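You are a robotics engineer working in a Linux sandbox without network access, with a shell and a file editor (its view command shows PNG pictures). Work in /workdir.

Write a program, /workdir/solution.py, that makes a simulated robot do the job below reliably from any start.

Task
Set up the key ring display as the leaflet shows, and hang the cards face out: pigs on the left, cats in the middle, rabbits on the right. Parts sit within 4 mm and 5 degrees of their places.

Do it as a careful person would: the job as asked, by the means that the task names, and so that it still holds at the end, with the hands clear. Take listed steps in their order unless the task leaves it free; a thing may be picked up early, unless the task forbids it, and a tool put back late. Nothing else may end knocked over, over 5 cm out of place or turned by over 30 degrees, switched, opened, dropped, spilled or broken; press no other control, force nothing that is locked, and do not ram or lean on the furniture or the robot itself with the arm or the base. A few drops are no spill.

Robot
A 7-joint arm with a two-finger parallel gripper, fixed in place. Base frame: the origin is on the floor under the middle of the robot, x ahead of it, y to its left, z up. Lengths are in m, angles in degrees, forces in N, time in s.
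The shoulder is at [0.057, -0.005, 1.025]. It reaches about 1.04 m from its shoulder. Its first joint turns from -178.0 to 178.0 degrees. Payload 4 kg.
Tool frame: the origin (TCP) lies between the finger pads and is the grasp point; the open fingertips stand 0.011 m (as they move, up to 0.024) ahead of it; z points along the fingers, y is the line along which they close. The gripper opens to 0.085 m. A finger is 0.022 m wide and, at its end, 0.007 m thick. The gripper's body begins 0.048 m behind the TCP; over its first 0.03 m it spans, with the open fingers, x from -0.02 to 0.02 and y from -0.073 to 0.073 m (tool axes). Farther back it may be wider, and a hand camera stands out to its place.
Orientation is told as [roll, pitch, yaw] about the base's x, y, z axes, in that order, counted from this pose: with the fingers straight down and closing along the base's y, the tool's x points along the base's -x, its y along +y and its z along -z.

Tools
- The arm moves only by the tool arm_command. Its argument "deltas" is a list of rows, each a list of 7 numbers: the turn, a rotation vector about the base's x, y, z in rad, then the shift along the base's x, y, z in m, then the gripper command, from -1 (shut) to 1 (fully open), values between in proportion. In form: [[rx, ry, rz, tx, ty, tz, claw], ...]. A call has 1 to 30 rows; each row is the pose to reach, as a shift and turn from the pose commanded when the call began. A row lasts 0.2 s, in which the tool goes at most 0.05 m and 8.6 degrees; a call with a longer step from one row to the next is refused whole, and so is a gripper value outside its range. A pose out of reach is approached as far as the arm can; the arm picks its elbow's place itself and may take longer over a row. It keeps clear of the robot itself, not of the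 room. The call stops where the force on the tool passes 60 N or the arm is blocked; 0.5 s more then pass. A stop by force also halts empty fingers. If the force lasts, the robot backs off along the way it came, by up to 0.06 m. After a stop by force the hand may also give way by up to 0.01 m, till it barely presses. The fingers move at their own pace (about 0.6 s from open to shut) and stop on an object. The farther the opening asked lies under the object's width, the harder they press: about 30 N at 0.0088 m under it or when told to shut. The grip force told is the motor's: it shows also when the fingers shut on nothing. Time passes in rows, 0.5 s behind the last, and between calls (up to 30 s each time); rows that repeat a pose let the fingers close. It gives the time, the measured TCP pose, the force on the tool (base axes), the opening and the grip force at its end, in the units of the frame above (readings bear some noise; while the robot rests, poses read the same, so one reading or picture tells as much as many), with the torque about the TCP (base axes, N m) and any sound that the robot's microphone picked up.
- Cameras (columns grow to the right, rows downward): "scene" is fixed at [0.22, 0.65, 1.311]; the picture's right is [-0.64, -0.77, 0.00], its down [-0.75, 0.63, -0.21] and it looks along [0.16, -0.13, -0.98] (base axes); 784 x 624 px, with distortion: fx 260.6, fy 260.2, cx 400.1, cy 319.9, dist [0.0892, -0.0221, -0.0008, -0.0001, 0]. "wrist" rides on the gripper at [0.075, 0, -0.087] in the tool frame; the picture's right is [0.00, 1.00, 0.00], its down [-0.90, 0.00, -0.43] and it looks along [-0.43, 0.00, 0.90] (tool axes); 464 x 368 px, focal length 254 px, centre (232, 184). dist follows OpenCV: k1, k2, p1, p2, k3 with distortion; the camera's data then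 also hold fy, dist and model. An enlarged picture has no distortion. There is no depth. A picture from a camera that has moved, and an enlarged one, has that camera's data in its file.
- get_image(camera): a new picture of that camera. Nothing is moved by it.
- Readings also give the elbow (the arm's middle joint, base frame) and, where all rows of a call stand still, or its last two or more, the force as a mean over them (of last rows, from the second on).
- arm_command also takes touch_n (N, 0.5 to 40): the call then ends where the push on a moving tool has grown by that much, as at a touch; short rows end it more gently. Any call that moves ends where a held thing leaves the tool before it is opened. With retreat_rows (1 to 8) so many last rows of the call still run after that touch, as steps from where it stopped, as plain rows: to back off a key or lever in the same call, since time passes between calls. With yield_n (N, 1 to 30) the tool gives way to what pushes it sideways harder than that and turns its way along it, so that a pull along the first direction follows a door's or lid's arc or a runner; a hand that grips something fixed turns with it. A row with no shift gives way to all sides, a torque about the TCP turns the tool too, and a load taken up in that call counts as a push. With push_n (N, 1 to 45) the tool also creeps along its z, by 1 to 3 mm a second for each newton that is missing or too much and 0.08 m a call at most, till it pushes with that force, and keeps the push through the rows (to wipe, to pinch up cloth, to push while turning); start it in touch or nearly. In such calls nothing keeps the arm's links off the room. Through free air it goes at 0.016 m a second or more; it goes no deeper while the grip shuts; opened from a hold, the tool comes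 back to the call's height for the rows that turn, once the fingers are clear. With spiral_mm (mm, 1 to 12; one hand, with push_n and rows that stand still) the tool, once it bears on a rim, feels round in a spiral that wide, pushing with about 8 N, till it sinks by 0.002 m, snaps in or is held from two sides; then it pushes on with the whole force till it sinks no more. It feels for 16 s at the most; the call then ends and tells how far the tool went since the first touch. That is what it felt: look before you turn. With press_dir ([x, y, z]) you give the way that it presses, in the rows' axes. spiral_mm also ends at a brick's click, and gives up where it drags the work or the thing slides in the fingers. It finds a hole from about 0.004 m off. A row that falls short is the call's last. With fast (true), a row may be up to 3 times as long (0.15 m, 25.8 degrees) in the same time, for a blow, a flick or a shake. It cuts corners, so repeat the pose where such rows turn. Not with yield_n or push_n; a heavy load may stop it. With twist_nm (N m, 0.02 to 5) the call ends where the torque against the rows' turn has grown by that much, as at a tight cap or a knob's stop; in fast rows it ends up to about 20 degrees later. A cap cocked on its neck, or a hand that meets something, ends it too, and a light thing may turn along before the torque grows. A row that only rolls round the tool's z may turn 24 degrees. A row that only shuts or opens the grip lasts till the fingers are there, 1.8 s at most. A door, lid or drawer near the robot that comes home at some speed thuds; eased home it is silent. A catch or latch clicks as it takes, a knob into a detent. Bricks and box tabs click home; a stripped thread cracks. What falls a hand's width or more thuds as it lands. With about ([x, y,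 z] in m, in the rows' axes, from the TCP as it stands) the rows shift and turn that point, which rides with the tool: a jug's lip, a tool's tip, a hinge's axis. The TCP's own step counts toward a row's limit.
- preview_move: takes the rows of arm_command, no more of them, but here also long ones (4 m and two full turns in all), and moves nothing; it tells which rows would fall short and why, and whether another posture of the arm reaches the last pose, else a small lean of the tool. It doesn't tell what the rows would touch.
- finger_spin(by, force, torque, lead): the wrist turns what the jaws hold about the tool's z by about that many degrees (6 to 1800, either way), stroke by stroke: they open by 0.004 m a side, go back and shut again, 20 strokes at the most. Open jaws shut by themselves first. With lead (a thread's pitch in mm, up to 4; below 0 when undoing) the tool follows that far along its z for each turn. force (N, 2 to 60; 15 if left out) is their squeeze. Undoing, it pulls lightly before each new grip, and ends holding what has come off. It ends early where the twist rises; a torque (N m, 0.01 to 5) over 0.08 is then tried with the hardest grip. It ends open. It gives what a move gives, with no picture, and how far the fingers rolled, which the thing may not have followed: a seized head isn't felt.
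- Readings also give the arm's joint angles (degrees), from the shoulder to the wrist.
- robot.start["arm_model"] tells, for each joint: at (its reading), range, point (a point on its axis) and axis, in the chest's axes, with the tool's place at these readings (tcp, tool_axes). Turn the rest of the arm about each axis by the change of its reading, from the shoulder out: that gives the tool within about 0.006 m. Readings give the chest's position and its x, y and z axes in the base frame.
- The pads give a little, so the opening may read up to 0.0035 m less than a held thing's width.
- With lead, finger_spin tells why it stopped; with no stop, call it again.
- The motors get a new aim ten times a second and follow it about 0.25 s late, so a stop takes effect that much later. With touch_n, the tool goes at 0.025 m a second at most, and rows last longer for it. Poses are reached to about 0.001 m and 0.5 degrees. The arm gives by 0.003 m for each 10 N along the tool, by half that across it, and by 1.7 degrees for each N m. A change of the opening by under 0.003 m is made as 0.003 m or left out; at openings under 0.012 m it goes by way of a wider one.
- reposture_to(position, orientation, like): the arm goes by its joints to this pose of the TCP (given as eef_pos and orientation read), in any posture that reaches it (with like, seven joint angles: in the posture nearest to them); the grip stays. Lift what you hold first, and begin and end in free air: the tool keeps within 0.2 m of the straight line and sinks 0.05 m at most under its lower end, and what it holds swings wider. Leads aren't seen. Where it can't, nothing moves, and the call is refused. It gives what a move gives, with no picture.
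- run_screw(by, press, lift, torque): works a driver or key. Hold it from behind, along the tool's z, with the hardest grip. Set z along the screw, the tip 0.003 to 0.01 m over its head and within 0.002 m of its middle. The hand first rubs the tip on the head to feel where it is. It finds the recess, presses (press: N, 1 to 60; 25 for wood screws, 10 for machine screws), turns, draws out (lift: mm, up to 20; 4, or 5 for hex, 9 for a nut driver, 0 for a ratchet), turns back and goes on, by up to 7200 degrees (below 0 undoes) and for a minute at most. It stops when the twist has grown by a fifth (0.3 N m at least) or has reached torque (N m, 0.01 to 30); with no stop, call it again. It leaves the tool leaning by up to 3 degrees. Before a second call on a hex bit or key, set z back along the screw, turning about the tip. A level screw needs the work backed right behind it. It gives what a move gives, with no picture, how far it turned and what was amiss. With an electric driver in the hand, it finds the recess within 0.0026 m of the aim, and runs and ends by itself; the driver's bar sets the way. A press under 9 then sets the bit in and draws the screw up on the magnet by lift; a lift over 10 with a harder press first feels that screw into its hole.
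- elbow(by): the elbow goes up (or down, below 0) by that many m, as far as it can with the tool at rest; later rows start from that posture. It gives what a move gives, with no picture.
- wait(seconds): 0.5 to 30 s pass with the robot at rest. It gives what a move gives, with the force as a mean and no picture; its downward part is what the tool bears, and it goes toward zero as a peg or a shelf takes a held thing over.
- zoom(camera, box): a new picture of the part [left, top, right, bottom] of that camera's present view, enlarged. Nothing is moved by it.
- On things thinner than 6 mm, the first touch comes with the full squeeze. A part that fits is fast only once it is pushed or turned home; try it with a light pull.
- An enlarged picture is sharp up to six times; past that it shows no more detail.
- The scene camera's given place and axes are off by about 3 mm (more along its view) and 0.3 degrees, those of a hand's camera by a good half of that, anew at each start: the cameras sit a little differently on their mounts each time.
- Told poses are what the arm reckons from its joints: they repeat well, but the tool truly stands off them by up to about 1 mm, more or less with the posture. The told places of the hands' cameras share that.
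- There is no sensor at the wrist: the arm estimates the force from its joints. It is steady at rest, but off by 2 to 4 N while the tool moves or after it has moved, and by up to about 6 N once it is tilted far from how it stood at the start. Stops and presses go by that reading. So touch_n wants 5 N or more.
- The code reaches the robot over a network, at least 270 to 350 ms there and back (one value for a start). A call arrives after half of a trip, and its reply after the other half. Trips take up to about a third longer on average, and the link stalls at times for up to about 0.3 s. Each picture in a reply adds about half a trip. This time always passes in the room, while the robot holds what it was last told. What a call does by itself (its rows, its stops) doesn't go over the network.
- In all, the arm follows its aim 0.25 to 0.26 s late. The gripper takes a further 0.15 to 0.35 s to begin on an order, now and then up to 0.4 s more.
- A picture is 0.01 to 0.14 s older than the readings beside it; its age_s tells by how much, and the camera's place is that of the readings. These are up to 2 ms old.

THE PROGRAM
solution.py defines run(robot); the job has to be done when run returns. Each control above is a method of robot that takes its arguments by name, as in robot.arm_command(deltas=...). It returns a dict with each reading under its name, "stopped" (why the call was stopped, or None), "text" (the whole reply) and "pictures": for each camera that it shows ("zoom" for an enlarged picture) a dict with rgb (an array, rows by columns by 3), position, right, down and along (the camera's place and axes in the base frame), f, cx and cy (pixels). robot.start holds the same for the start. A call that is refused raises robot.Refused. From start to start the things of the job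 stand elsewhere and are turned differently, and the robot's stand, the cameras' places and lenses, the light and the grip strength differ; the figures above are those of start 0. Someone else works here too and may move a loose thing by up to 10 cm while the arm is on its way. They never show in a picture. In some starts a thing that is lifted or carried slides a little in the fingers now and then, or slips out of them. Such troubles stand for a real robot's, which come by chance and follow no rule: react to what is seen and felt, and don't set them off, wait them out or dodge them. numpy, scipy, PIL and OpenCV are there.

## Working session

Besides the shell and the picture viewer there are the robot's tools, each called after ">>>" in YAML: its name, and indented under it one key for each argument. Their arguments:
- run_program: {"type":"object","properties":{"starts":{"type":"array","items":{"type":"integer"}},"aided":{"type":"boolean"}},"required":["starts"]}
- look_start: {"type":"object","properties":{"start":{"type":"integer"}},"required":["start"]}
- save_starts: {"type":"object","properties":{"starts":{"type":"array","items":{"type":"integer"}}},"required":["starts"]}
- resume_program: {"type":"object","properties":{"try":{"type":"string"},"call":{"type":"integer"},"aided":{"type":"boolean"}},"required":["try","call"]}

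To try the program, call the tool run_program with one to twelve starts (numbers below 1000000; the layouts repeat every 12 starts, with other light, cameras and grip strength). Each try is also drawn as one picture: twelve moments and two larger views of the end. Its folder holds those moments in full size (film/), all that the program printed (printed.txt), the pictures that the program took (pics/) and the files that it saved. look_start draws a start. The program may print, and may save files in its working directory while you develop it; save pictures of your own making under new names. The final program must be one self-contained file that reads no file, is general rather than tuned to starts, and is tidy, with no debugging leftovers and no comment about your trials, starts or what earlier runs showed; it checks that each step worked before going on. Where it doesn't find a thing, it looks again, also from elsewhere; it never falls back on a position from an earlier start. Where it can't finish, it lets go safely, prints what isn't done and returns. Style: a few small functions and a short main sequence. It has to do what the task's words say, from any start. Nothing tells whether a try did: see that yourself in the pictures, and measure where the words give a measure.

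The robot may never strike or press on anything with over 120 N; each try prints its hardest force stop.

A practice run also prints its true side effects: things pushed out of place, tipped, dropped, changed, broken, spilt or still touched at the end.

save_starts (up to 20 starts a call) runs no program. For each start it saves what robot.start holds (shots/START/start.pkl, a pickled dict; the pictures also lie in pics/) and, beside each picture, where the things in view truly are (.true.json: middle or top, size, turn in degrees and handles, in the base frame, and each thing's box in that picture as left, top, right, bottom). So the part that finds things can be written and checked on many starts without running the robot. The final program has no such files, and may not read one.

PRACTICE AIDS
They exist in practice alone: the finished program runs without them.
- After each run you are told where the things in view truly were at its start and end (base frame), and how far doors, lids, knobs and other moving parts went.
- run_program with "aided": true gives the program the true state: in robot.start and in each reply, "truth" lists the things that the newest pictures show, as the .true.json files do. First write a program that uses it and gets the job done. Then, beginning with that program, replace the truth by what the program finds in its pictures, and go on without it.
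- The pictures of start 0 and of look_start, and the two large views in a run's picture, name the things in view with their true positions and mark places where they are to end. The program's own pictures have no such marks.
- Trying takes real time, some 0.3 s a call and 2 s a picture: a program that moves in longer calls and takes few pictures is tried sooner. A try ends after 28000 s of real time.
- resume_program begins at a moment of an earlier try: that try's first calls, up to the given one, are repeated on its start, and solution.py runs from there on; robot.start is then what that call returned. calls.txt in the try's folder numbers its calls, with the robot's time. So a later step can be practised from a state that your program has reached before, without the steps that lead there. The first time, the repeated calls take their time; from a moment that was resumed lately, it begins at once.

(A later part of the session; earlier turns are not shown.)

```bash
cd /workdir && cat src/g_bench.py src/h_camera.py src/i_plan.py
```

```text
# ---------------------------------------------------------------- finding things on the bench

WORK_AREA = box(1070, (-215, 340), 2000)


def lowest(shape, poses):
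    """The height of the lowest corner at each pose."""
    return apply(poses[..., None, :, :] @ shape.boxes, CORNERS)[..., 2].min((-1, -2))


def within(region, points):
    return (np.abs(apply(inv(region), points)) < 1).all(-1)


def all_boxes(things, part="boxes"):
    return np.concatenate([NO_BOXES] + [getattr(thing, part) for thing in things])


def best_few(poses, scores, count):
    """The best poses that differ from each other."""
    poses, kept = poses[np.argsort(-scores)], []
    while len(poses) and len(kept) < count:
        kept.append(poses[0])
        distance, angle = apart(poses, poses[0])
        poses = poses[(distance > 0.015) | (angle > 25)]
    return np.array(kept)


def patches(view, colour, join, wanted, count=800):
    """Rays through the patches of a colour, most of them near a patch's middle; gaps of join pixels are closed."""
    mask = cv2.morphologyEx(np.uint8(view.map(colour, 2) > 0.1), cv2.MORPH_CLOSE, np.ones((join, join)))
    _, labels, stats, middles = cv2.connectedComponentsWithStats(mask)
    rows, columns = np.nonzero(labels)
    pixels, labels = np.stack([columns, rows], 1), labels[rows, columns]
    chance = wanted(view.rays(pixels)) / np.sqrt(stats[labels, cv2.CC_STAT_AREA])
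    if not chance.any():
        return np.zeros((0, 3))
    drawn = rng.choice(len(pixels), count, p=chance / chance.sum())
    middles = middles[labels[drawn]]
    return view.rays(middles + (pixels[drawn] - middles) * rng.uniform(0, 1, (count, 1)) ** 2)


def frame_through(poses):
    """The frame of the board, from the poses of its holders."""
    seen, packed = origin(np.array(poses)), origin(np.array(list(PACKING.values())))
    twist = turn(Z, heading(seen[1:].mean(0) - seen[0]) - heading(packed[1:].mean(0) - packed[0]))
    return shift(seen.mean(0)) @ twist @ shift(-packed.mean(0))


class Bench:
    """What is known of the bench: the frame of the kit's board, and the things on and around it."""

    def __init__(self, frame):
        self.frame, self.things, self.placed = frame, [], {}

    def all(self, kind):
        return [thing for thing in self.things if thing.kind is kind]

    def one(self, kind):
        if not self.all(kind):
            raise Trouble(f"the {kind.shape.name} is not to be seen")
        return self.all(kind)[0]

    def boxes(self, *without, part="boxes"):
        return all_boxes([thing for thing in self.things if thing not in without], part)

    def ground(self):
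        return self.frame @ [BOARD, TABLE]

    def obstacles(self, *without):
        return np.concatenate([self.ground(), self.frame @ WALLS, self.boxes(*without)])

    def display(self):
        """The broad parts of the display so far, and all of them as one thing."""
        broad = {step: part for step, part in self.placed.items() if step.kind in (PLINTH, POST, PANEL, HEADER)}
        shape = joined(*[(step.kind.shape, step.pose) for step in broad])
        return broad.values(), Thing(Kind(shape, "red wood", 1, [EYE], least=(0.45, 0, 0)), level(self.one(PLINTH).pose))

    def stand(self, T):
        """Take the display to stand at this pose, with all its parts in their places."""
        for step, part in self.placed.items():
            part.pose = T @ step.rest

    def homes(self, kind):
        """The poses in which a kind of part is packed."""
        if kind in LAID_OUT:
            return self.frame @ np.reshape(LAID_OUT[kind], (-1, 4, 4))
        holder, poses, _ = SLOTS[kind]
        return self.one(holder).pose @ poses @ (at(y=-3.3) @ turn(X, 6) if kind in CARDS else EYE)

    def floor(self):
        """The boxes that things can lie on."""
        return np.concatenate([self.ground(), all_boxes([thing for thing in self.things if thing.kind in (PLINTH, *PACKING)])])

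    def holds(self, points):
        """Which points are on the part of the bench where things may lie."""
        return within(self.frame @ WORK_AREA, points) & ~within(self.one(LEAFLET).pose @ box(440, (0, 400), 1000), points)

    def guesses(self, kind, view):
        """Poses in which a thing would lie where the view shows its colour."""
        def reach(rays, height):
            return view.eye + rays * ((height - view.eye[2]) / rays[:, 2])[:, None]

        rays = np.concatenate([patches(view, kind.colour, join, lambda rays: self.holds(reach(rays, self.frame[2, 3])))
                               for join in (7, 55)])
        poses = turn(Z, rng.uniform(0, 360, len(rays))) @ rng.choice(kind.lies, len(rays))
        if kind in CARDS and len(poses):
            poses = pose(spin(rng.normal(size=(len(rays), 3)) * 0.15)) @ poses
        heights = view.eye[2] + rays[:, 2] * np.minimum(entering(view.eye, rays, self.floor()), 2)
        poses[:, :3, 3] = reach(rays, heights - lowest(kind.shape, poses))
        return poses

    def search(self, kind, views):
        """Look all over the views for one more thing of a kind."""
        poses = self.homes(kind) if kind is LEAFLET else np.concatenate([self.guesses(kind, view) for view in views])
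        if not len(poses):
            return None
        tilt = 12 if kind in CARDS else 2 if kind is FINIAL else 0.7
        poses = best_few(poses, match(kind.shape, poses, views, 4 * MM), 10)
        poses = best_few(*climb(kind.shape, poses, views, leeway(tilt, 10, 10, 4)), 8 // len(kind.alike) if kind in CARDS else 1)
        return fit(kind, products(poses, kind.alike), views, leeway(tilt / 2, 3, 3, 2))

    def missing(self):
        return [kind for kind in KINDS if len(self.all(kind)) < kind.count]

    def add(self, thing, views):
        self.things.append(thing)
        for view in views:
            view.screen(thing.screens, afresh=False)
            for colour in {thing.kind.colour, "white"} if thing.kind in CARDS else {thing.kind.colour}:
                view.spend(colour, thing.boxes)

    def find(self, kind, starts, views, spread):
        """Add a thing of this kind at each of the starts where the views show one."""
        for start in starts[np.argsort(-match(kind.shape, starts, views, 2 * MM))]:
            if len(self.all(kind)) < kind.count and agreement(kind, start, views)[1] > 0.5 * kind.least[1]:
                found = fit(kind, [start] * 2, views, spread)
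                if found is not None:
                    self.add(Thing(kind, settled(kind, found)), views)


# ---------------------------------------------------------------- the cameras

def camera_of(picture):
    return facing(picture["along"], picture["right"], picture["position"])


def white_of(images):
    """The tones of white, from pictures that mostly show the wooden bench."""
    samples = np.concatenate([tones(rgb)[::4, ::4].reshape(-1, 3) for rgb in images])
    return np.median(samples, 0) + WHITE_FROM_BENCH


def view_of(picture, white, mount=EYE, hand=NO_BOXES):
    centre = np.array([picture["cx"], picture["cy"]]) - 0.5
    return View(picture["rgb"], camera_of(picture) @ mount, picture["f"], centre, white, hand)


def board_frame(picture):
    """The frame of the kit's board, from its three pale holders in a picture of the scene camera."""
    lens = np.array([[picture["f"], 0, picture["cx"]], [0, picture.get("fy", picture["f"]), picture["cy"]], [0, 0, 1]])
    rgb = cv2.undistort(picture["rgb"], lens, np.array(picture.get("dist", np.zeros(5))))
    middle = rgb[len(rgb) // 4:-len(rgb) // 4, rgb.shape[1] // 3:-rgb.shape[1] // 3]
    view = view_of(dict(picture, rgb=rgb), white_of([middle]))
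    holders = Kind(joined(*[(kind.shape, T) for kind, T in PACKING.items()]), "bright wood", 1, [EYE],
                   least=(0.25, 0.25, 0.05))
    rays = patches(view, holders.colour, 15, lambda rays: rays[:, 2] < 0, 20000)
    tops = view.eye + rays * ((BENCH_HEIGHT + 0.02 - view.eye[2]) / rays[:, 2:]) - 0.02 * Z
    poses = shift(tops) @ turn(Z, rng.uniform(0, 360, len(rays))) @ inv(rng.choice(list(PACKING.values()), len(rays)))
    away = origin(poses) - SHOULDER
    poses = poses[((unit(away) * poses[:, :3, 1]).sum(1) > 0.7) & (norm(away, axis=1) < 0.9)][:3000]
    if len(poses):
        poses = best_few(poses, match(holders.shape, poses, [view], 0.015), 8)
        found = fit(holders, poses, [view], leeway(0.1, 4, 20, 6))
        if found is not None:
            return level(found)
    raise Trouble("the kit is not to be seen")


def pads():
    """The grey strips on the sides of the open fingers, in the tool frame."""
    shape, tip = Shape("pads", 1.5), fingertip(OPEN) / MM - 3.3
    for s in (-1, 1):
        for y in (44 * s, 49.1 * s):
            shape.line([(11, y, tip - 32), (11, y, tip - 2)], X)
        shape.line([(11, 42.5 * s, tip), (11, 48.6 * s, tip)], X, weight=3)
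        shape.face(np.array([11, 46.5 * s, tip - 16]) * MM, Y * 2 * MM, Z * 15 * MM, "grey")
    return Kind(shape, "grey", 1, [])


class HandCamera:
    """The wrist camera: its told place on the tool, the error of its mount, and its white."""

    def __init__(self, arm):
        picture = arm.robot.start["pictures"]["wrist"]
        self.arm, self.lens, self.mount, self.white = arm, inv(arm.tool) @ camera_of(picture), EYE, None
        self.f, self.centre = picture["f"], np.array([picture["cx"], picture["cy"]])
        self.size = np.array(picture["rgb"].shape[1::-1])

    def pixels(self, tool, points):
        local = apply(inv(tool @ self.lens @ self.mount), points)
        return local[:, :2] / np.maximum(local[:, 2:], 0.01) * self.f + self.centre

    def zoom(self, corner, size):
        frame = [int(value) for value in (*corner, *(corner + size))]
        return self.arm.robot.zoom(camera="wrist", box=frame)["pictures"]["zoom"]

    def view(self, picture, hand):
        """The view of a picture, with these boxes in the tool frame in the way."""
        return view_of(picture, self.white, self.mount, camera_of(picture) @ inv(self.lens) @ hand)

    def close_up(self, points, screens):
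        """An enlarged view of these points."""
        pixels = np.clip(self.pixels(self.arm.tool, points), 0, self.size)
        share = np.clip(((np.ptp(pixels, axis=0) + 24) / self.size).max(), 1 / 6, 1)
        size = np.round(self.size * share)
        corner = np.clip((pixels.min(0) + pixels.max(0) - size) // 2, 0, self.size - size)
        view = self.view(self.zoom(corner, size), hand_screens(self.arm.width))
        view.screen(screens)
        return view

    def wide_picture(self):
        """The picture at twice its sharpness, put together from four enlarged ones."""
        (width, height), half = self.size, self.size // 2
        corners = [np.array([u, v]) for u in (0, half[0]) for v in (0, height // 3)]
        tiles = [self.zoom(corner, half) for corner in corners]
        total = np.zeros((height + height // 3 * 2, 2 * width, 4), np.float32)
        ramp = np.minimum(np.arange(height) + 1, height - np.arange(height))[:, None, None]
        for (u, v), tile in zip(corners, tiles):
            total[2 * v:2 * v + height, 2 * u:2 * u + width] += np.dstack([tile["rgb"], np.ones((height, width))]) * ramp
        return dict(tiles[0], rgb=total[..., :3] / total[..., 3:])

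    def calibrate(self, white):
        """Note the white, and find the error of the mount from where the open fingers show."""
        tool, strips, size = self.arm.tool, pads(), self.size // 4
        middles = self.pixels(tool, apply(tool, np.array([[0.011, y, -0.008] for y in (-0.046, 0.046)])))
        views = [view_of(self.zoom(middle - size / 2, size), white) for middle in middles.round()]
        found = fit(strips, [tool] * 4, views, leeway(0.01, 0.01, 3, 3))
        if found is None:
            raise Trouble("the fingers don't show in the hand's camera")
        self.white, self.mount = white, shift(-origin(inv(tool) @ found) @ self.lens[:3, :3])

    def aimed(self, target, way, distance, across):
        """The tool pose from which the camera looks along way at a target, with across to the picture's right."""
        return facing(way, across, target - distance * unit(way)) @ inv(self.lens)

    def sight(self, tool, points, areas, screens):
        """How well the camera would see a surface, given by points and normals times areas, from this tool pose."""
        eye, pixels = origin(tool @ self.lens), self.pixels(tool, points)
        seen = (np.abs(pixels - self.size / 2) < self.size / 2 - 8).all(1) & ~hidden(eye, points, screens)
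        facing_eye = np.maximum((unit(eye - points) * areas).sum(1), 0) / norm(areas, axis=1).sum()
        return seen @ (facing_eye * np.minimum(0.2 / norm(eye - points, axis=1), 1) ** 0.5)


# ---------------------------------------------------------------- places

@dataclass(eq=False)
class Place:
    """A pose for a part: the way out of it, how deep the part is in, the mouths (holder, point) it goes into, and how
    it sags once let go. As drawn, it is told in the axes of its base, and a holder is the place of an earlier part."""
    kind: Kind
    pose: np.ndarray
    out: np.ndarray = field(default_factory=Z.copy)
    depth: float = 0.0
    mouths: list = field(default_factory=list)
    base: Kind = PLINTH
    drawn: "Place" = None
    risk: float = 0.0
    sag: np.ndarray = field(default_factory=EYE.copy)

    @property
    def rest(self):
        return self.pose @ self.sag

    def points(self):
        return np.array([origin(holder.pose @ shift(point)) for holder, point in self.mouths])

    def way(self, *gaps):
        """Poses of the part when it is out of the mouth by these gaps."""
        return shift((self.depth + np.array(gaps))[:, None] * self.out) @ self.pose

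    def turned_like(self, T):
        """Of the poses that are the same as this one, the nearest to T."""
        poses = self.pose @ self.kind.same
        return poses[apart(poses, T)[1].argmin()]

    def has(self, thing, roughly=False):
        distance, angle = (8 * MM, 15) if roughly or self.kind in CARDS else (5 * MM, 9)
        off, askew = apart(self.rest @ self.kind.same, thing.pose)
        return thing.kind is self.kind and ((off < distance) & (askew < angle + 7.5 * (len(self.kind.same) > 1))).any()


def sagging(out=0.0, aside=0.0):
    """How a peg lies in its hole: the lower the more mm it is out, and so many degrees aside."""
    return at(y=-0.4, z=-13) @ turn(X, 6 + 1.5 * out) @ turn(Y, aside) @ at(z=13 + out)


def leaflet_steps():
    """The parts' places on the plinth in the leaflet's order; a mouth names the step that set its holder."""
    steps = [Place(PLINTH, EYE)]
    posts = [Place(POST, at(s * 110, 12.5, 102) @ turn(Z, 90 + 90 * s), Z, 24 * MM, [(steps[0], (s * 110, 12.5, 15))])
             for s in (-1, 1)]
    grooves = [(post, (s * 103, 12.5, 213)) for s, post in zip((-1, 1), posts)]
    panels = [Place(PANEL, at(0, 12.5, foot + 42), Z, (213 - foot) * MM, grooves) for foot in (15, 99)]
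    steps += [*posts, *panels, Place(HEADER, at(0, 12.5, 209), Z, 30 * MM, grooves)]
    steps += [Place(FINIAL, at(s * 114.5, 12.5, 225.8), Z, 8.2 * MM, [(post, (s * 114.5, 12.5, 213))])
              for s, post in zip((-1, 1), posts)]
    for panel, height in zip(panels, (85, 169)):
        holes = at(np.array(COLUMNS), 5, height) @ turn(X, 78)
        pegs = [Place(PEG, hole @ at(z=13), hole[:3, 2], 12 * MM, [(panel, origin(hole) / MM)], sag=sagging()) for hole in holes]
        tips = [peg.rest @ at(z=25) @ turn(X, -4.7) for peg in pegs]
        steps += pegs + [Place(kind, shift(origin(tip @ at(z=-19))) @ turn(X, 3) @ at(z=-26.3), tip[:3, 2], 20.8 * MM,
                               [(peg, origin(tip) / MM)], sag=at(z=-1)) for kind, peg, tip in zip(CARDS, pegs, tips)]
    return steps


def slots(kind):
    """The places for a kind of part in its holder."""
    holder, poses, depth = SLOTS[kind]
    top = origin(holder.shape.boxes[0])[2] * 2
    return [Place(kind, T, Z, depth * MM, [(Place(holder, EYE), (origin(T) * [1, 1, 0] + top * Z) / MM)], holder, risk=0.3)
            for T in poses]


SPOTS = products(at(x=np.arange(-400, 401, 25)), at(y=np.arange(-130, 131, 26)))
STEPS = leaflet_steps()
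STORES = [place for kind in SLOTS for place in slots(kind)]


def located(bench, drawn):
    """A drawn place as its base now stands, moved to where its mouths have been seen."""
    base = level(bench.one(drawn.base).pose)
    place = replace(drawn, pose=base @ drawn.pose, out=base[:3, :3] @ drawn.out, mouths=[], drawn=drawn)
    holders = [bench.placed.get(earlier) if earlier.mouths else bench.one(earlier.kind) for earlier, _ in drawn.mouths]
    if holders and None not in holders:
        points = np.array([point for _, point in drawn.mouths]) * MM
        place.mouths = [(holder, origin(inv(earlier.rest) @ shift(point)))
                        for holder, (earlier, _), point in zip(holders, drawn.mouths, points)]
        seen, points = place.points(), apply(base, points)
        twist = turn(Z, heading(seen[-1] - seen[0]) - heading(points[-1] - points[0]))
        place.pose = shift(seen.mean(0)) @ twist @ shift(-points.mean(0)) @ place.pose
    return place


def places_for(bench, kind, drawn):
    return [located(bench, place) for place in drawn if place.kind is kind and bench.all(place.base)]


def place_of(bench, thing):
    """Where a thing is, and how it comes out of there."""
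    for place in places_for(bench, thing.kind, STEPS[1:] + STORES):
        sunk = (origin(thing.pose) - origin(place.pose)) @ place.out
        if -0.01 < sunk < place.depth and any(Place(thing.kind, shift(sunk * place.out) @ place.pose @ T).has(thing, True)
                                              for T in thing.kind.alike):
            upright = thing.pose[:3, 2] * np.sign(thing.pose[2, 2])
            return Place(thing.kind, thing.pose, upright if place.out[2] > 0.9 else place.out, place.depth - sunk, place.mouths)
    return Place(thing.kind, thing.pose)


def topples(kind, T):
    """Whether a thing that is let go on the board at this pose falls over: a card that leans back sinks onto its back."""
    return kind in CARDS and -0.9 < T[2, 1] < -0.2


def landing(kind, T, share=1.0):
    """Where a thing that is let go on the board comes to lie, or is after that share of its way there."""
    if not topples(kind, T):
        return T
    foot = T @ at(z=-38 * np.sign(T[2, 2]))
    return nudged(foot, share * step_between(foot, facing(np.cross(Z, T[:3, 0]), T[:3, 0], origin(foot)))) @ inv(foot) @ T


def rests(bench, thing, shunned=NO_BOXES):
    """Free places where a thing can be put down for a while: in its holder, or on the board."""
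    kind, others = thing.kind, np.concatenate([bench.boxes(thing), shunned])
    places = [place for place in places_for(bench, kind, STORES * (kind not in CARDS))
              if clearance(place.pose @ kind.shape.boxes[None],
                           np.concatenate([bench.boxes(thing, place.mouths[0][0]), shunned]))[0] > 4 * MM]
    spots = bench.frame @ SPOTS
    for (lie, risk), yaw in itertools.product(RESTING[kind], range(0, 360, 90 if len(kind.same) == 1 else 360)):
        lie = shift(-Z * lowest(kind.shape, lie)) @ turn(Z, yaw) @ lie
        bodies = (spots @ landing(kind, lie))[:, None] @ kind.shape.boxes
        on_board = within(bench.frame @ box(870, 320, 2000), apply(bodies[:, 0], CORNERS)).all(1)
        room = clearance(bodies, others, 0.06) * on_board
        worth = room - 0.1 * np.abs(norm((origin(spots) - SHOULDER)[:, :2], axis=1) - 0.5) + (room > 0.012)
        places += [Place(kind, spots[k] @ lie, risk=risk) for k in [worth.argmax()] if room[k] > 0.012]
    return places


# ---------------------------------------------------------------- grips

PLAY = 7 * MM
REGRIP = 1.0


@dataclass(eq=False)
class Grip:
    """A tool pose in a part's axes, the part's width between the fingers, and how poor a hold that is."""
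    pose: np.ndarray
    width: float
    flaw: float


def grips(kind, width, closing, pinches, bite, flaw=0.0, lever=0.0, step=15, past=None):
    """Grips across a part from all round the closing axis, with the fingertips bite mm past each pinch point, or
    with their leading corner past mm behind the part's xz plane. A pinch far off the middle is poorer by lever."""
    across = facing(np.roll(closing, 1), np.roll(closing, 2)) @ HALF_TURNS[[0] if len(kind.same) > 1 else [0, 3]]
    found = []
    for pinch, way in itertools.product(pinches, products(turn(closing, np.arange(0.0, 360, step)), across)):
        T = at(*pinch) @ way @ shift(Z * (bite * MM - fingertip(width * MM)))
        if past is not None:
            T = at(y=np.sign(way[1, 2] + 1e-6) * (past - 11 * abs(way[1, 0]))) @ T
        found.append(T)
    room = clearance(np.array(found)[:, None] @ hand_boxes(width * MM)[4:], kind.shape.boxes)
    return [Grip(T, width * MM, flaw + lever * norm(origin(T @ shift(Z * 0.012)))) for T, free in zip(found, room) if free > 0]


def along(axis, values, base=(0, 0, 0)):
    return [np.array(base) + axis * value for value in values]


def card_grips(kind):
    return (grips(kind, 46, X, along(Z, (-22, -8, 6, 20)), 0, 0.8, 5, past=1.4)
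            + grips(kind, 46, X, along(Z, (-22, -8, 6, 20)), 0, 0.3, 5, past=4.5)
            + grips(kind, 46, X, along(Z, (-20, -5, 10, 22)), 0, 0.0, 5, past=8)
            + grips(kind, 76, Z, along(X, (-8, 8)), 0, 2.0, past=1.4) + grips(kind, 76, Z, along(X, (-8, 8)), 0, 1.5, past=5)
            + grips(kind, 2.3, Y, along(X, (-12, 0, 12), 28 * Z), 4, 1.0, step=30))


GRIPS = {
    POST: (grips(POST, 30, Y, along(Z, (-90, -45, 0, 25, 50, 75, 95)), 8, 0, 12)
           + grips(POST, 30, X, along(Z, (-90, 0, 50, 95)), 8, 1, 12)),
    PANEL: grips(PANEL, 15, Y, along(X, range(-60, 61, 15), 28 * Z), 6, 0, 12, step=10),
    HEADER: (grips(HEADER, 15, Y, [(x, 0, z) for x in range(-75, 76, 25) for z in (-12, 12)], 6, 0, 12)
             + grips(HEADER, 52, Z, along(X, range(-90, 91, 30)), 0, 0.5, 12, past=6)
             + grips(HEADER, 52, Z, along(X, range(-60, 61, 30)), 0, 1.5, 12, past=2.5)),
    FINIAL: grips(FINIAL, 21.2, Y, [(0, 0, 0)], 6) + grips(FINIAL, 21.2, Y, [(0, 0, 3)], 6.5, 0.4),
    PEG: grips(PEG, 8, Y, along(Z, [17]), 1) + grips(PEG, 8, Y, along(Z, (0, 13)), 4, 3),
    **{kind: card_grips(kind) for kind in CARDS}}
# How a part may be put down on the board, and how risky that is.
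RESTING = {POST: [(turn(Y, -90), 0), (EYE, 0.3)], PANEL: [(EYE, 1)], FINIAL: [(EYE, 3)], PEG: [],
           HEADER: [(EYE, 0.3), (turn(Y, 90), 1), (turn(Y, -90), 1)],
           **{kind: list(zip(turn(X, np.array([104, -90, -18, -162])), (0.5, 0, 0.3, 0.5))) for kind in CARDS}}


@dataclass
class Handling:
    """How many mm under its width a thing is gripped and past its seat it is pressed, by how many mm the empty hand
    draws back and the thing is lifted out, and how far a look may correct its pose in the fingers (degrees about, and
    mm along: the way across the line of sight, the fingers' closing line, and the line of sight)."""
    squeeze: float = 9
    press: float = 3
    back: float = 70
    lift: float = 40
    doubt: tuple = (0.3, 0.4, 0.3, 1, 0.4, 1)


HANDLING = {PLINTH: Handling(), POST: Handling(), PANEL: Handling(), HEADER: Handling(),
            FINIAL: Handling(6, 2.5, doubt=(0.1, 0.05, 0.1, 0.8, 0.3, 0.15)), PEG: Handling(doubt=(0.3, 0.4, 0.3, 0.8, 0.3, 0.15)),
            **{kind: Handling(5, 0.3, 45, 26, (3, 0.4, 3, 1, 0.4, 1)) for kind in CARDS}}


def hand_way(place, tools):
    """For tool poses at a place: those with the empty hand drawn back, and those with the part lifted out."""
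    handling = HANDLING[place.kind]
    back = tools[:, None] @ at(z=-handling.back * np.array([0, 0.2, 0.5, 1]))
    return back, place.way(0.01, handling.lift * MM) @ inv(place.pose) @ tools[:, None]


def grip_costs(bench, camera, thing, place, choices, placing):
    """For each grip: the cost of using it at a place (inf: not possible) and the tool pose that does it best.
    At the end of the reach a board may be taken with a lean of the hand, which it follows as the fingers close."""
    leans = np.array([0.0, -8, 8] if place.kind in (PANEL, HEADER) and not placing else [0.0])
    leaning = at(z=10) @ turn(X, leans) @ at(z=-10)
    tools = np.concatenate([products(place.pose, place.kind.same, grip.pose, leaning) for grip in choices])
    widths, cost = np.repeat([[grip.width, grip.flaw / 2] for grip in choices], len(tools) // len(choices), 0).T
    cost += np.resize((10 if place.mouths else 2) * (leans != 0), len(cost))
    wrists = origin(tools) - HAND * tools[:, :3, 2]
    cost[(norm(wrists - SHOULDER, axis=1) > 0.731) | (tools[:, 2, 2] > 0.1)] = np.inf
    sunk = min(clearance(place.pose @ place.kind.shape.boxes[None], bench.ground())[0], 0)
    ground, others = np.concatenate([shift(Z * sunk) @ bench.ground(), bench.frame @ WALLS, STAND]), bench.boxes(thing)
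    fall = landing(place.kind, place.pose, np.linspace([0], [1], 7)) if placing and topples(place.kind, place.pose) else NO_BOXES
    around = np.concatenate([others, products(fall, place.kind.shape.boxes)])
    for width in np.unique(widths):
        these = np.flatnonzero((widths == width) & np.isfinite(cost))
        back, lifted = hand_way(place, tools[these])
        for poses, opening, boxes, least in ((back[:, :1], width, ground, -1.2 * MM), (back, width + PLAY, around, 0.8 * MM),
                                             (lifted, width, others, 2 * MM), (back[:, :1], width + PLAY, ground, -1.2 * MM)):
            left = np.isfinite(cost[these])
            bodies = poses[left][:, :, None] @ hand_boxes(opening)
            room = clearance(bodies.reshape(-1, poses.shape[1] * bodies.shape[2], 4, 4), boxes, 6 * MM)
            cost[these[left]] += np.where(room < least, np.inf, (6 * MM - room) * (80 if boxes is ground else 150))
    these = np.flatnonzero(np.isfinite(cost))
    if len(these):
        ends = np.concatenate([way[:, [-1, 0]] for way in hand_way(place, tools[these])], 1)
        cost[these] += efforts(ends, np.concatenate([ground, others]))[1].min(1)
    if placing and place.mouths:
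        screens = bench.boxes(thing, part="screens")
        for k in np.flatnonzero(np.isfinite(cost)):
            cost[k] += blindness(camera, place, tools[k], widths[k], screens)
    cost, tools = cost.reshape(len(choices), -1), tools.reshape(len(choices), -1, 4, 4)
    return cost.min(1), tools[np.arange(len(choices)), cost.argmin(1)]


def blindness(camera, place, tool, width, screens):
    """How poorly the camera will see the mouths of a place, and the end of the part that goes in."""
    mouths = place.points()
    lifted = place.way(0.015)[0] @ inv(place.pose) @ tool
    eye, ends = origin(lifted @ camera.lens), mouths + 0.015 * place.out
    slant = np.degrees(np.arccos(unit(eye - mouths) @ place.out))
    outside = (np.abs(camera.pixels(lifted, mouths) - camera.size / 2) > camera.size / 2 - 15).any(1)
    covered = hidden(eye, ends, lifted @ hand_screens(width)) | hidden(eye, mouths + 2 * MM * place.out, screens)
    return (2 * outside + covered + 0.04 * np.maximum(np.abs(slant - 45) - 15, 0)).mean()


def stages(bench, camera, thing, goals, between):
    """The cost of going on from each place (the goals first), and of going on with each grip."""
    def costs_at(place):
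        return grip_costs(bench, camera, thing, place, GRIPS[thing.kind], True)[0]

    arriving = np.array([costs_at(place) for place in goals + between])
    leaving = np.array([costs_at(Place(thing.kind, landing(thing.kind, place.pose))) if topples(thing.kind, place.pose) else costs
                        for place, costs in zip(goals + between, arriving)])
    risks = np.array([place.risk for place in goals + between])
    further = risks + np.repeat([0, np.inf], [len(goals), len(between)])
    for _ in range(3):
        onward = (arriving + further[:, None]).min(0)
        further[len(goals):] = (risks + REGRIP + (leaving + onward).min(1))[len(goals):]
    return further, (arriving + further[:, None]).min(0)
```

```bash
cd /workdir && cat src/j_look.py
```

```text
# ---------------------------------------------------------------- looking

UNKNOWN = np.array([box(1000, 500, (0, 110)), box(1300, (200, 450), (0, 280))])
DISPLAY_FRONT = products(at(x=np.arange(-120, 121, 60)), at(z=np.arange(0, 241, 60)), at(y=-50))
PEG_TIP = np.array([((2.4, y, 25), Z) for y in (-1.5, -0.5, 0.5, 1.5)]
                   + [((0, 3.94 * s, z), s * Y) for s in (-1, 1) for z in (13, 17, 21)])


def surface_of(thing, most=60):
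    """Some points on a thing, and the normals times areas that go with them."""
    spots = thing.kind.shape.spots
    spots = spots[rng.permutation(len(spots))[:most]]
    return apply(thing.pose, spots[:, 0]), spots[:, 1] @ thing.pose[:3, :3].T


def legibility(header, view):
    """How much the view looks like the text "little charms", upright on the front of a header at this pose."""
    x, z = np.meshgrid(np.arange(-80, 80.1, 1), np.arange(-20, 20.1, 1))
    points = np.stack([x, np.full(x.shape, -7.5), z], -1).reshape(-1, 3) * MM
    seen = view.sees(HEADER.shape, header, points).reshape(x.shape)
    letters, ascenders, gap = np.abs(z) < 6, np.abs(z - 10.5) < 2, (np.abs(z) < 6) & (np.abs(x + 16) < 4)
    if seen[letters].mean() < 0.4 or unit(origin(header) - view.eye) @ header[:3, 1] < 0.25:
        return 0
    light = view.features[2].take(view.project(header[None], points)[1][0]).reshape(x.shape)
    ink = seen & (light > np.percentile(light[seen], 35) + 0.25)

    def inked(zone):
        return ink[zone].sum() / max(seen[zone].sum(), 1)

    upright = 2 * (inked(ascenders) - inked(ascenders[::-1, ::-1])) - inked(gap) + inked(gap[::-1, ::-1])
    return inked(letters) + upright - 3 * max(inked(z > 15), inked(z < -15)) - 0.05


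class Lookout:
    """Keeps what is known of the bench up to date, with the hand's camera."""

    def __init__(self, arm):
        self.arm, self.camera, self.surveys = arm, HandCamera(arm), 0
        self.bench = Bench(board_frame(arm.robot.start["pictures"]["scene"]))

    def obstacles(self):
        return self.bench.obstacles(self.arm.held)

    def close_up(self, thing, points=None):
        return self.camera.close_up(thing.corners if points is None else points, self.bench.boxes(thing, part="screens"))

    def best_views(self, tools, points, areas, least_room):
        """Those of these tool poses from which a surface shows, the best first."""
        arm, screens = self.arm, self.bench.boxes(self.arm.held, part="screens")
        worth = -0.1 * efforts(tools[:, None], self.obstacles())[1].min(1) - np.array([0.3, 0.001]) @ apart(tools, arm.tool)
        room = clearance(tools[:, None] @ arm.boxes(), np.concatenate([self.obstacles(), STAND]))
        possible = np.isfinite(worth) & (room >= least_room)
        sight = np.array([self.camera.sight(tool, points, areas, np.concatenate([screens, tool @ arm.screens()]))
                          for tool in tools[possible]])
        order = np.argsort(-worth[possible] - sight / sight.max(initial=0.01))
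        return tools[possible][order[sight[order] > 0.03]]

    def visit(self, points, areas, count=400):
        """Go to where a surface shows well. Gives whether there is such a place."""
        ways = unit(unit(rng.normal(size=(count, 3)) * [1, 1, 0]) - Z * np.tan(rng.uniform(0.5, 1.5, (count, 1))))
        distances = np.maximum(1.3 * np.ptp(points, axis=0).max(), 0.17) + rng.uniform(0, 0.12, (count, 1))
        tools = self.camera.aimed(points.mean(0), ways, distances, rng.normal(size=(count, 3)))
        return any(self.arm.reach(tool, self.obstacles()) for tool in self.best_views(tools, points, areas, 0.03)[:5])

    def inspect(self, thing, mm=3):
        """Look closely at a thing from where it shows well."""
        if thing.kind is HEADER:
            return self.read(thing, mm)
        self.visit(*surface_of(thing))
        return refit(thing, [self.close_up(thing)], mm)

    def read(self, header, mm):
        """Look at the faces of the header till its text shows, to tell which way it stands."""
        views, moved = [], 0
        for face in sorted(header.pose @ HALF_TURNS[::3], key=lambda T: T[:3, 1] @ (SHOULDER - origin(T))):
            points = origin(face @ products(at(x=np.arange(-100, 101, 25)), at(y=-7.5, z=np.array([-6, 12]))))
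            if self.visit(points, np.tile(-face[:3, 1], (len(points), 1))):
                views.append(self.close_up(header))
                moved += refit(header, views, mm)
                scores = [sum(legibility(T, view) for view in views) for T in header.pose @ HALF_TURNS]
                header.pose = header.pose @ HALF_TURNS[np.argmax(scores)]
                if max(scores) > 0.3:
                    break
        return moved

    def check_hold(self):
        """See how the held thing sits in the fingers. Gives how far that has changed."""
        arm, thing = self.arm, self.arm.held
        close = HANDLING[thing.kind].doubt * np.repeat([np.radians(1), MM], 3)
        spreads = [close] + [np.append(close[:3] * [1, swing, 1], [mm * MM, close[4], mm * MM]) for swing, mm in ((5, 4), (25, 10))]
        sight = origin(thing.pose) - origin(arm.tool @ self.camera.lens)
        axes = facing(sight, np.cross(arm.tool[:3, 1], sight))[:3, :3]
        moved = track(thing, thing.kind, [self.close_up(thing)], spreads, axes)
        arm.take(thing)
        return moved

    def peek(self, holder, point, out, count=200):
        """Shift the hand till it has a good view of a mouth from another side, and take that view."""
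        across = facing(out, X + 0.3 * Y + 0.1 * Z, origin(holder.pose @ shift(point)))
        ring = origin(across @ SPINS[::2] @ at(x=13, z=1))
        steps = np.clip(rng.normal(size=(count, 6)), -1.3, 1.3) * rng.uniform(0.3, 1, (count, 1)) * np.repeat([0.22, 0.05], 3)
        ways = nudged(self.arm.tool, steps[:, None] * np.linspace([0], [1], 11))
        room = clearance((ways[:, 1:, None] @ self.arm.boxes()).reshape(count, -1, 4, 4), self.obstacles(), 9 * MM)
        rays = unit(origin(ways[:, [0, -1]] @ self.camera.lens) - origin(across))
        parallax = norm(rays[:, 0] - rays[:, 1], axis=1) * (room > 8 * MM)
        tools = ways[parallax > min(0.2, 0.4 * parallax.max()), -1]
        for tool in self.best_views(tools, ring, np.tile(out, (len(ring), 1)), 8 * MM)[:1] if len(tools) else []:
            self.arm.go(tool)
        return self.close_up(holder, apply(across, CORNERS * [0.04, 0.04, 0]))

    def follow(self, point, mm=2.5):
        """See from here where the display stands. Where it tips, it is taken to have shifted as it has at the point."""
        parts, whole = self.bench.display()
        local = inv(whole.pose) @ shift(point)
        views = [self.camera.close_up(whole.corners, self.bench.boxes(*parts, part="screens"))]
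        track(whole, in_sight(whole, views), views, [slack(whole.kind, mm) * factor for factor in (1, 2, 4)], enough=0.6)
        self.bench.stand(shift(origin(whole.pose @ local) - origin(level(whole.pose) @ local)) @ level(whole.pose))

    def follow_place(self, place):
        """Move a place in the display along with the display."""
        if place.drawn in STEPS:
            self.follow(origin(place.pose))
            place.pose = located(self.bench, place.drawn).pose

    def check_mouths(self, place):
        """Look at the mouths of a place from two sides, and move the place to where they are."""
        start = self.arm.tool
        self.follow_place(place)
        for holder, point in place.mouths:
            views = [self.close_up(holder), self.peek(holder, point, place.out)]
            self.arm.go(start)
            with suppress(Trouble) if holder.kind is POST else nullcontext():
                refit(holder, views, 1.3)
            place.pose = located(self.bench, place.drawn).pose

    def gauge(self, peg, place):
        """Find a peg in the display by its dark tip. Gives how far it is out of its hole, or None if the tip is hidden."""
        peg.pose = place.rest
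        view = self.close_up(peg)
        tip, outward = np.swapaxes(PEG_TIP @ facing(Z, -origin(inv(peg.pose) @ view.camera))[:3, :3].T, 0, 1)
        if not view.project(place.pose @ sagging(np.array([0, 3.0])), (tip + 1.5 * outward) * MM)[2].all():
            return None
        out, aside = np.reshape(np.meshgrid(np.arange(-0.6, 7, 0.2), np.arange(-6, 6.1, 0.5)), (2, -1))
        poses = place.pose @ sagging(out, aside)
        scores = darkness(view, poses, tip, outward)
        FITLOG(PEG, peg.pose, poses[scores.argmax()], [view], np.array([scores.max(), out[scores.argmax()]]), True, peg.pose[:3, :3])
        if scores.max() < 0.15:
            raise Trouble("a peg is not in its hole")
        peg.pose = poses[scores.argmax()]
        return out[scores.argmax()] * MM

    def looseness(self, steps):
        """How far the pegs of these steps are out of their holes, as far as three places show them."""
        outs = dict.fromkeys(steps)
        for _ in range(3):
            unseen = [step for step in steps if outs[step] is None]
            if unseen:
                tips = np.array([located(self.bench, step).rest @ at(z=25) for step in unseen])
                self.visit(origin(tips), unit(tips[:, :3, 1] + tips[:, :3, 2]))
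                self.follow(origin(tips).mean(0))
                outs.update({step: self.gauge(self.bench.placed[step], located(self.bench, step)) for step in unseen})
        return {step: out or 0 for step, out in outs.items()}

    def check_seat(self, thing, place):
        """See that a thing which has been let go at a place has stayed there."""
        thing.pose = landing(thing.kind, place.pose)
        if not place.mouths:
            self.inspect(thing, 6)
            return
        self.follow_place(place)
        thing.pose = place.rest
        if thing.kind is PEG and place.drawn in STEPS:
            self.gauge(thing, place)
        else:
            refit(thing, [self.close_up(thing)], 2)
        if not place.has(thing):
            raise Trouble(f"the {thing.kind.shape.name} does not sit right")

    def stations(self, middle):
        """Tool poses from which a part of the bench shows, ever farther from the plainest."""
        spread = np.linspace(0.5 * min(self.surveys, 1), 1.5, 40)
        a, b, up, yaw, tilt = rng.normal(size=(5, 40)) * np.array([[40], [50], [15], [25], [8]]) * spread
        eyes = self.bench.frame @ at(middle + a, b - 110, 480 + up) @ turn(Z, 90 + yaw) @ turn(Y, tilt - 30) @ turn(X, 180)
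        tools = eyes @ shift(-origin(self.camera.lens))
        return tools[efforts(tools[:, None])[1].min(1) < 2]

    def survey(self):
        """Take pictures of the whole bench, and of the display from its front."""
        arm, bench, pictures = self.arm, self.bench, []
        for middle in (380, 80, -250):
            if any(arm.reach(tool, np.concatenate([self.obstacles(), bench.frame @ UNKNOWN])) for tool in self.stations(middle)[:8]):
                pictures.append(self.camera.wide_picture())
        if not pictures:
            raise Trouble("the arm found no way to look at the bench")
        if self.camera.white is None:
            self.camera.calibrate(white_of([picture["rgb"] for picture in pictures]))
        if len(bench.placed) > 3:
            front = bench.placed[STEPS[0]].pose @ DISPLAY_FRONT
            if self.visit(origin(front), -front[:, :3, 1]):
                pictures.append(self.camera.wide_picture())
        self.surveys += 1
        return [self.camera.view(picture, arm.screens()) for picture in pictures]

    def confirm(self, thing, views):
        """Whether a known thing is still where it was, as far as the views can tell."""
        for view in views:
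            view.screen(self.bench.boxes(thing, self.arm.held, part="screens"))
        trial = replace(thing)
        try:
            return (agreement(thing.kind, thing.pose, views)[2] < 0.02
                    or refit(trial, views, 2) < 5 * MM and slid(thing.kind, trial.pose, views) is trial.pose)
        except Trouble:
            return False

    def still_there(self, step):
        """Whether a close look shows the part of a step in the display."""
        part = self.bench.placed[step]
        for _ in range(2):
            try:
                self.visit(*surface_of(part))
                self.check_seat(part, located(self.bench, step))
                return True
            except Trouble:
                part.pose = located(self.bench, step).rest
        return False

    def check_display(self, views):
        """Find the display again, and strike off the parts that have left it: any that holds no later one, and
        that the views don't bear out."""
        bench, (parts, whole) = self.bench, self.bench.display()
        for view in views:
            view.screen(bench.boxes(*parts, self.arm.held, part="screens"))
        starts = [whole.pose] * 2
        if agreement(whole.kind, whole.pose, views)[0] < 0.5:
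            starts += [T for T in [bench.search(PLINTH, views) for _ in range(3)] if T is not None]
        found = fit(whole.kind, starts, views, slack(whole.kind, 4))
        bench.stand(level(whole.pose if found is None else found))
        for step in reversed(STEPS[1:]):
            if step in bench.placed and not any(earlier is step for later in bench.placed for earlier, _ in later.mouths):
                part = bench.placed[step]
                for view in views:
                    view.screen(bench.boxes(part, self.arm.held, part="screens"))
                edges, colour, share = agreement(part.kind, part.pose, views)
                if not (min(edges, colour) > 0.6 and share > 0.05 or self.still_there(step)):
                    bench.things.remove(bench.placed.pop(step))

    def take_stock(self, views):
        """Keep the things that are still there, and find the others: first where they belong, then anywhere."""
        bench = self.bench
        sure = [self.arm.held, *bench.placed.values()]
        known, bench.things = [thing for thing in bench.things if thing in sure or self.confirm(thing, views)], []
        for view in views:
            view.screen(NO_BOXES)
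        for thing in known:
            bench.add(thing, [] if thing is self.arm.held else views)
        for kind in PACKING:
            bench.find(kind, bench.homes(kind), views, leeway(0.1, 1, 4, 2))
        bench.frame = frame_through([bench.one(kind).pose for kind in PACKING])
        for kind in (HEADER, PANEL, POST, PEG, *CARDS, FINIAL):
            bench.find(kind, bench.homes(kind), views, leeway(2 if kind in CARDS else 1, 1, 2, 1))
        for kind in bench.missing():
            if len(bench.placed) > 0 and kind in GRIPS:
                bench.find(kind, np.array([place.rest for place in places_for(bench, kind, STEPS)]), views, slack(kind, 3))
            for _ in range(kind.count + 1):
                found = bench.search(kind, views) if kind in bench.missing() else None
                if found is not None:
                    bench.add(Thing(kind, settled(kind, found)), views)

    def look_over(self):
        """Find all things on the bench, from more places if need be, and see which steps are done."""
        bench = self.bench
        for attempt in range(3):
            views = self.survey()
            if len(bench.placed) == 1:
                bench.placed.clear()
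            if bench.placed and not attempt:
                self.check_display(views)
            self.take_stock(views)
            if not bench.missing():
                break
        bench.placed[STEPS[0]] = bench.one(PLINTH)
        for step in STEPS[1:]:
            for thing in bench.all(step.kind):
                if thing not in (self.arm.held, *bench.placed.values()) and located(bench, step).has(thing):
                    bench.placed.setdefault(step, thing)
        bench.stand(level(bench.one(PLINTH).pose))
```

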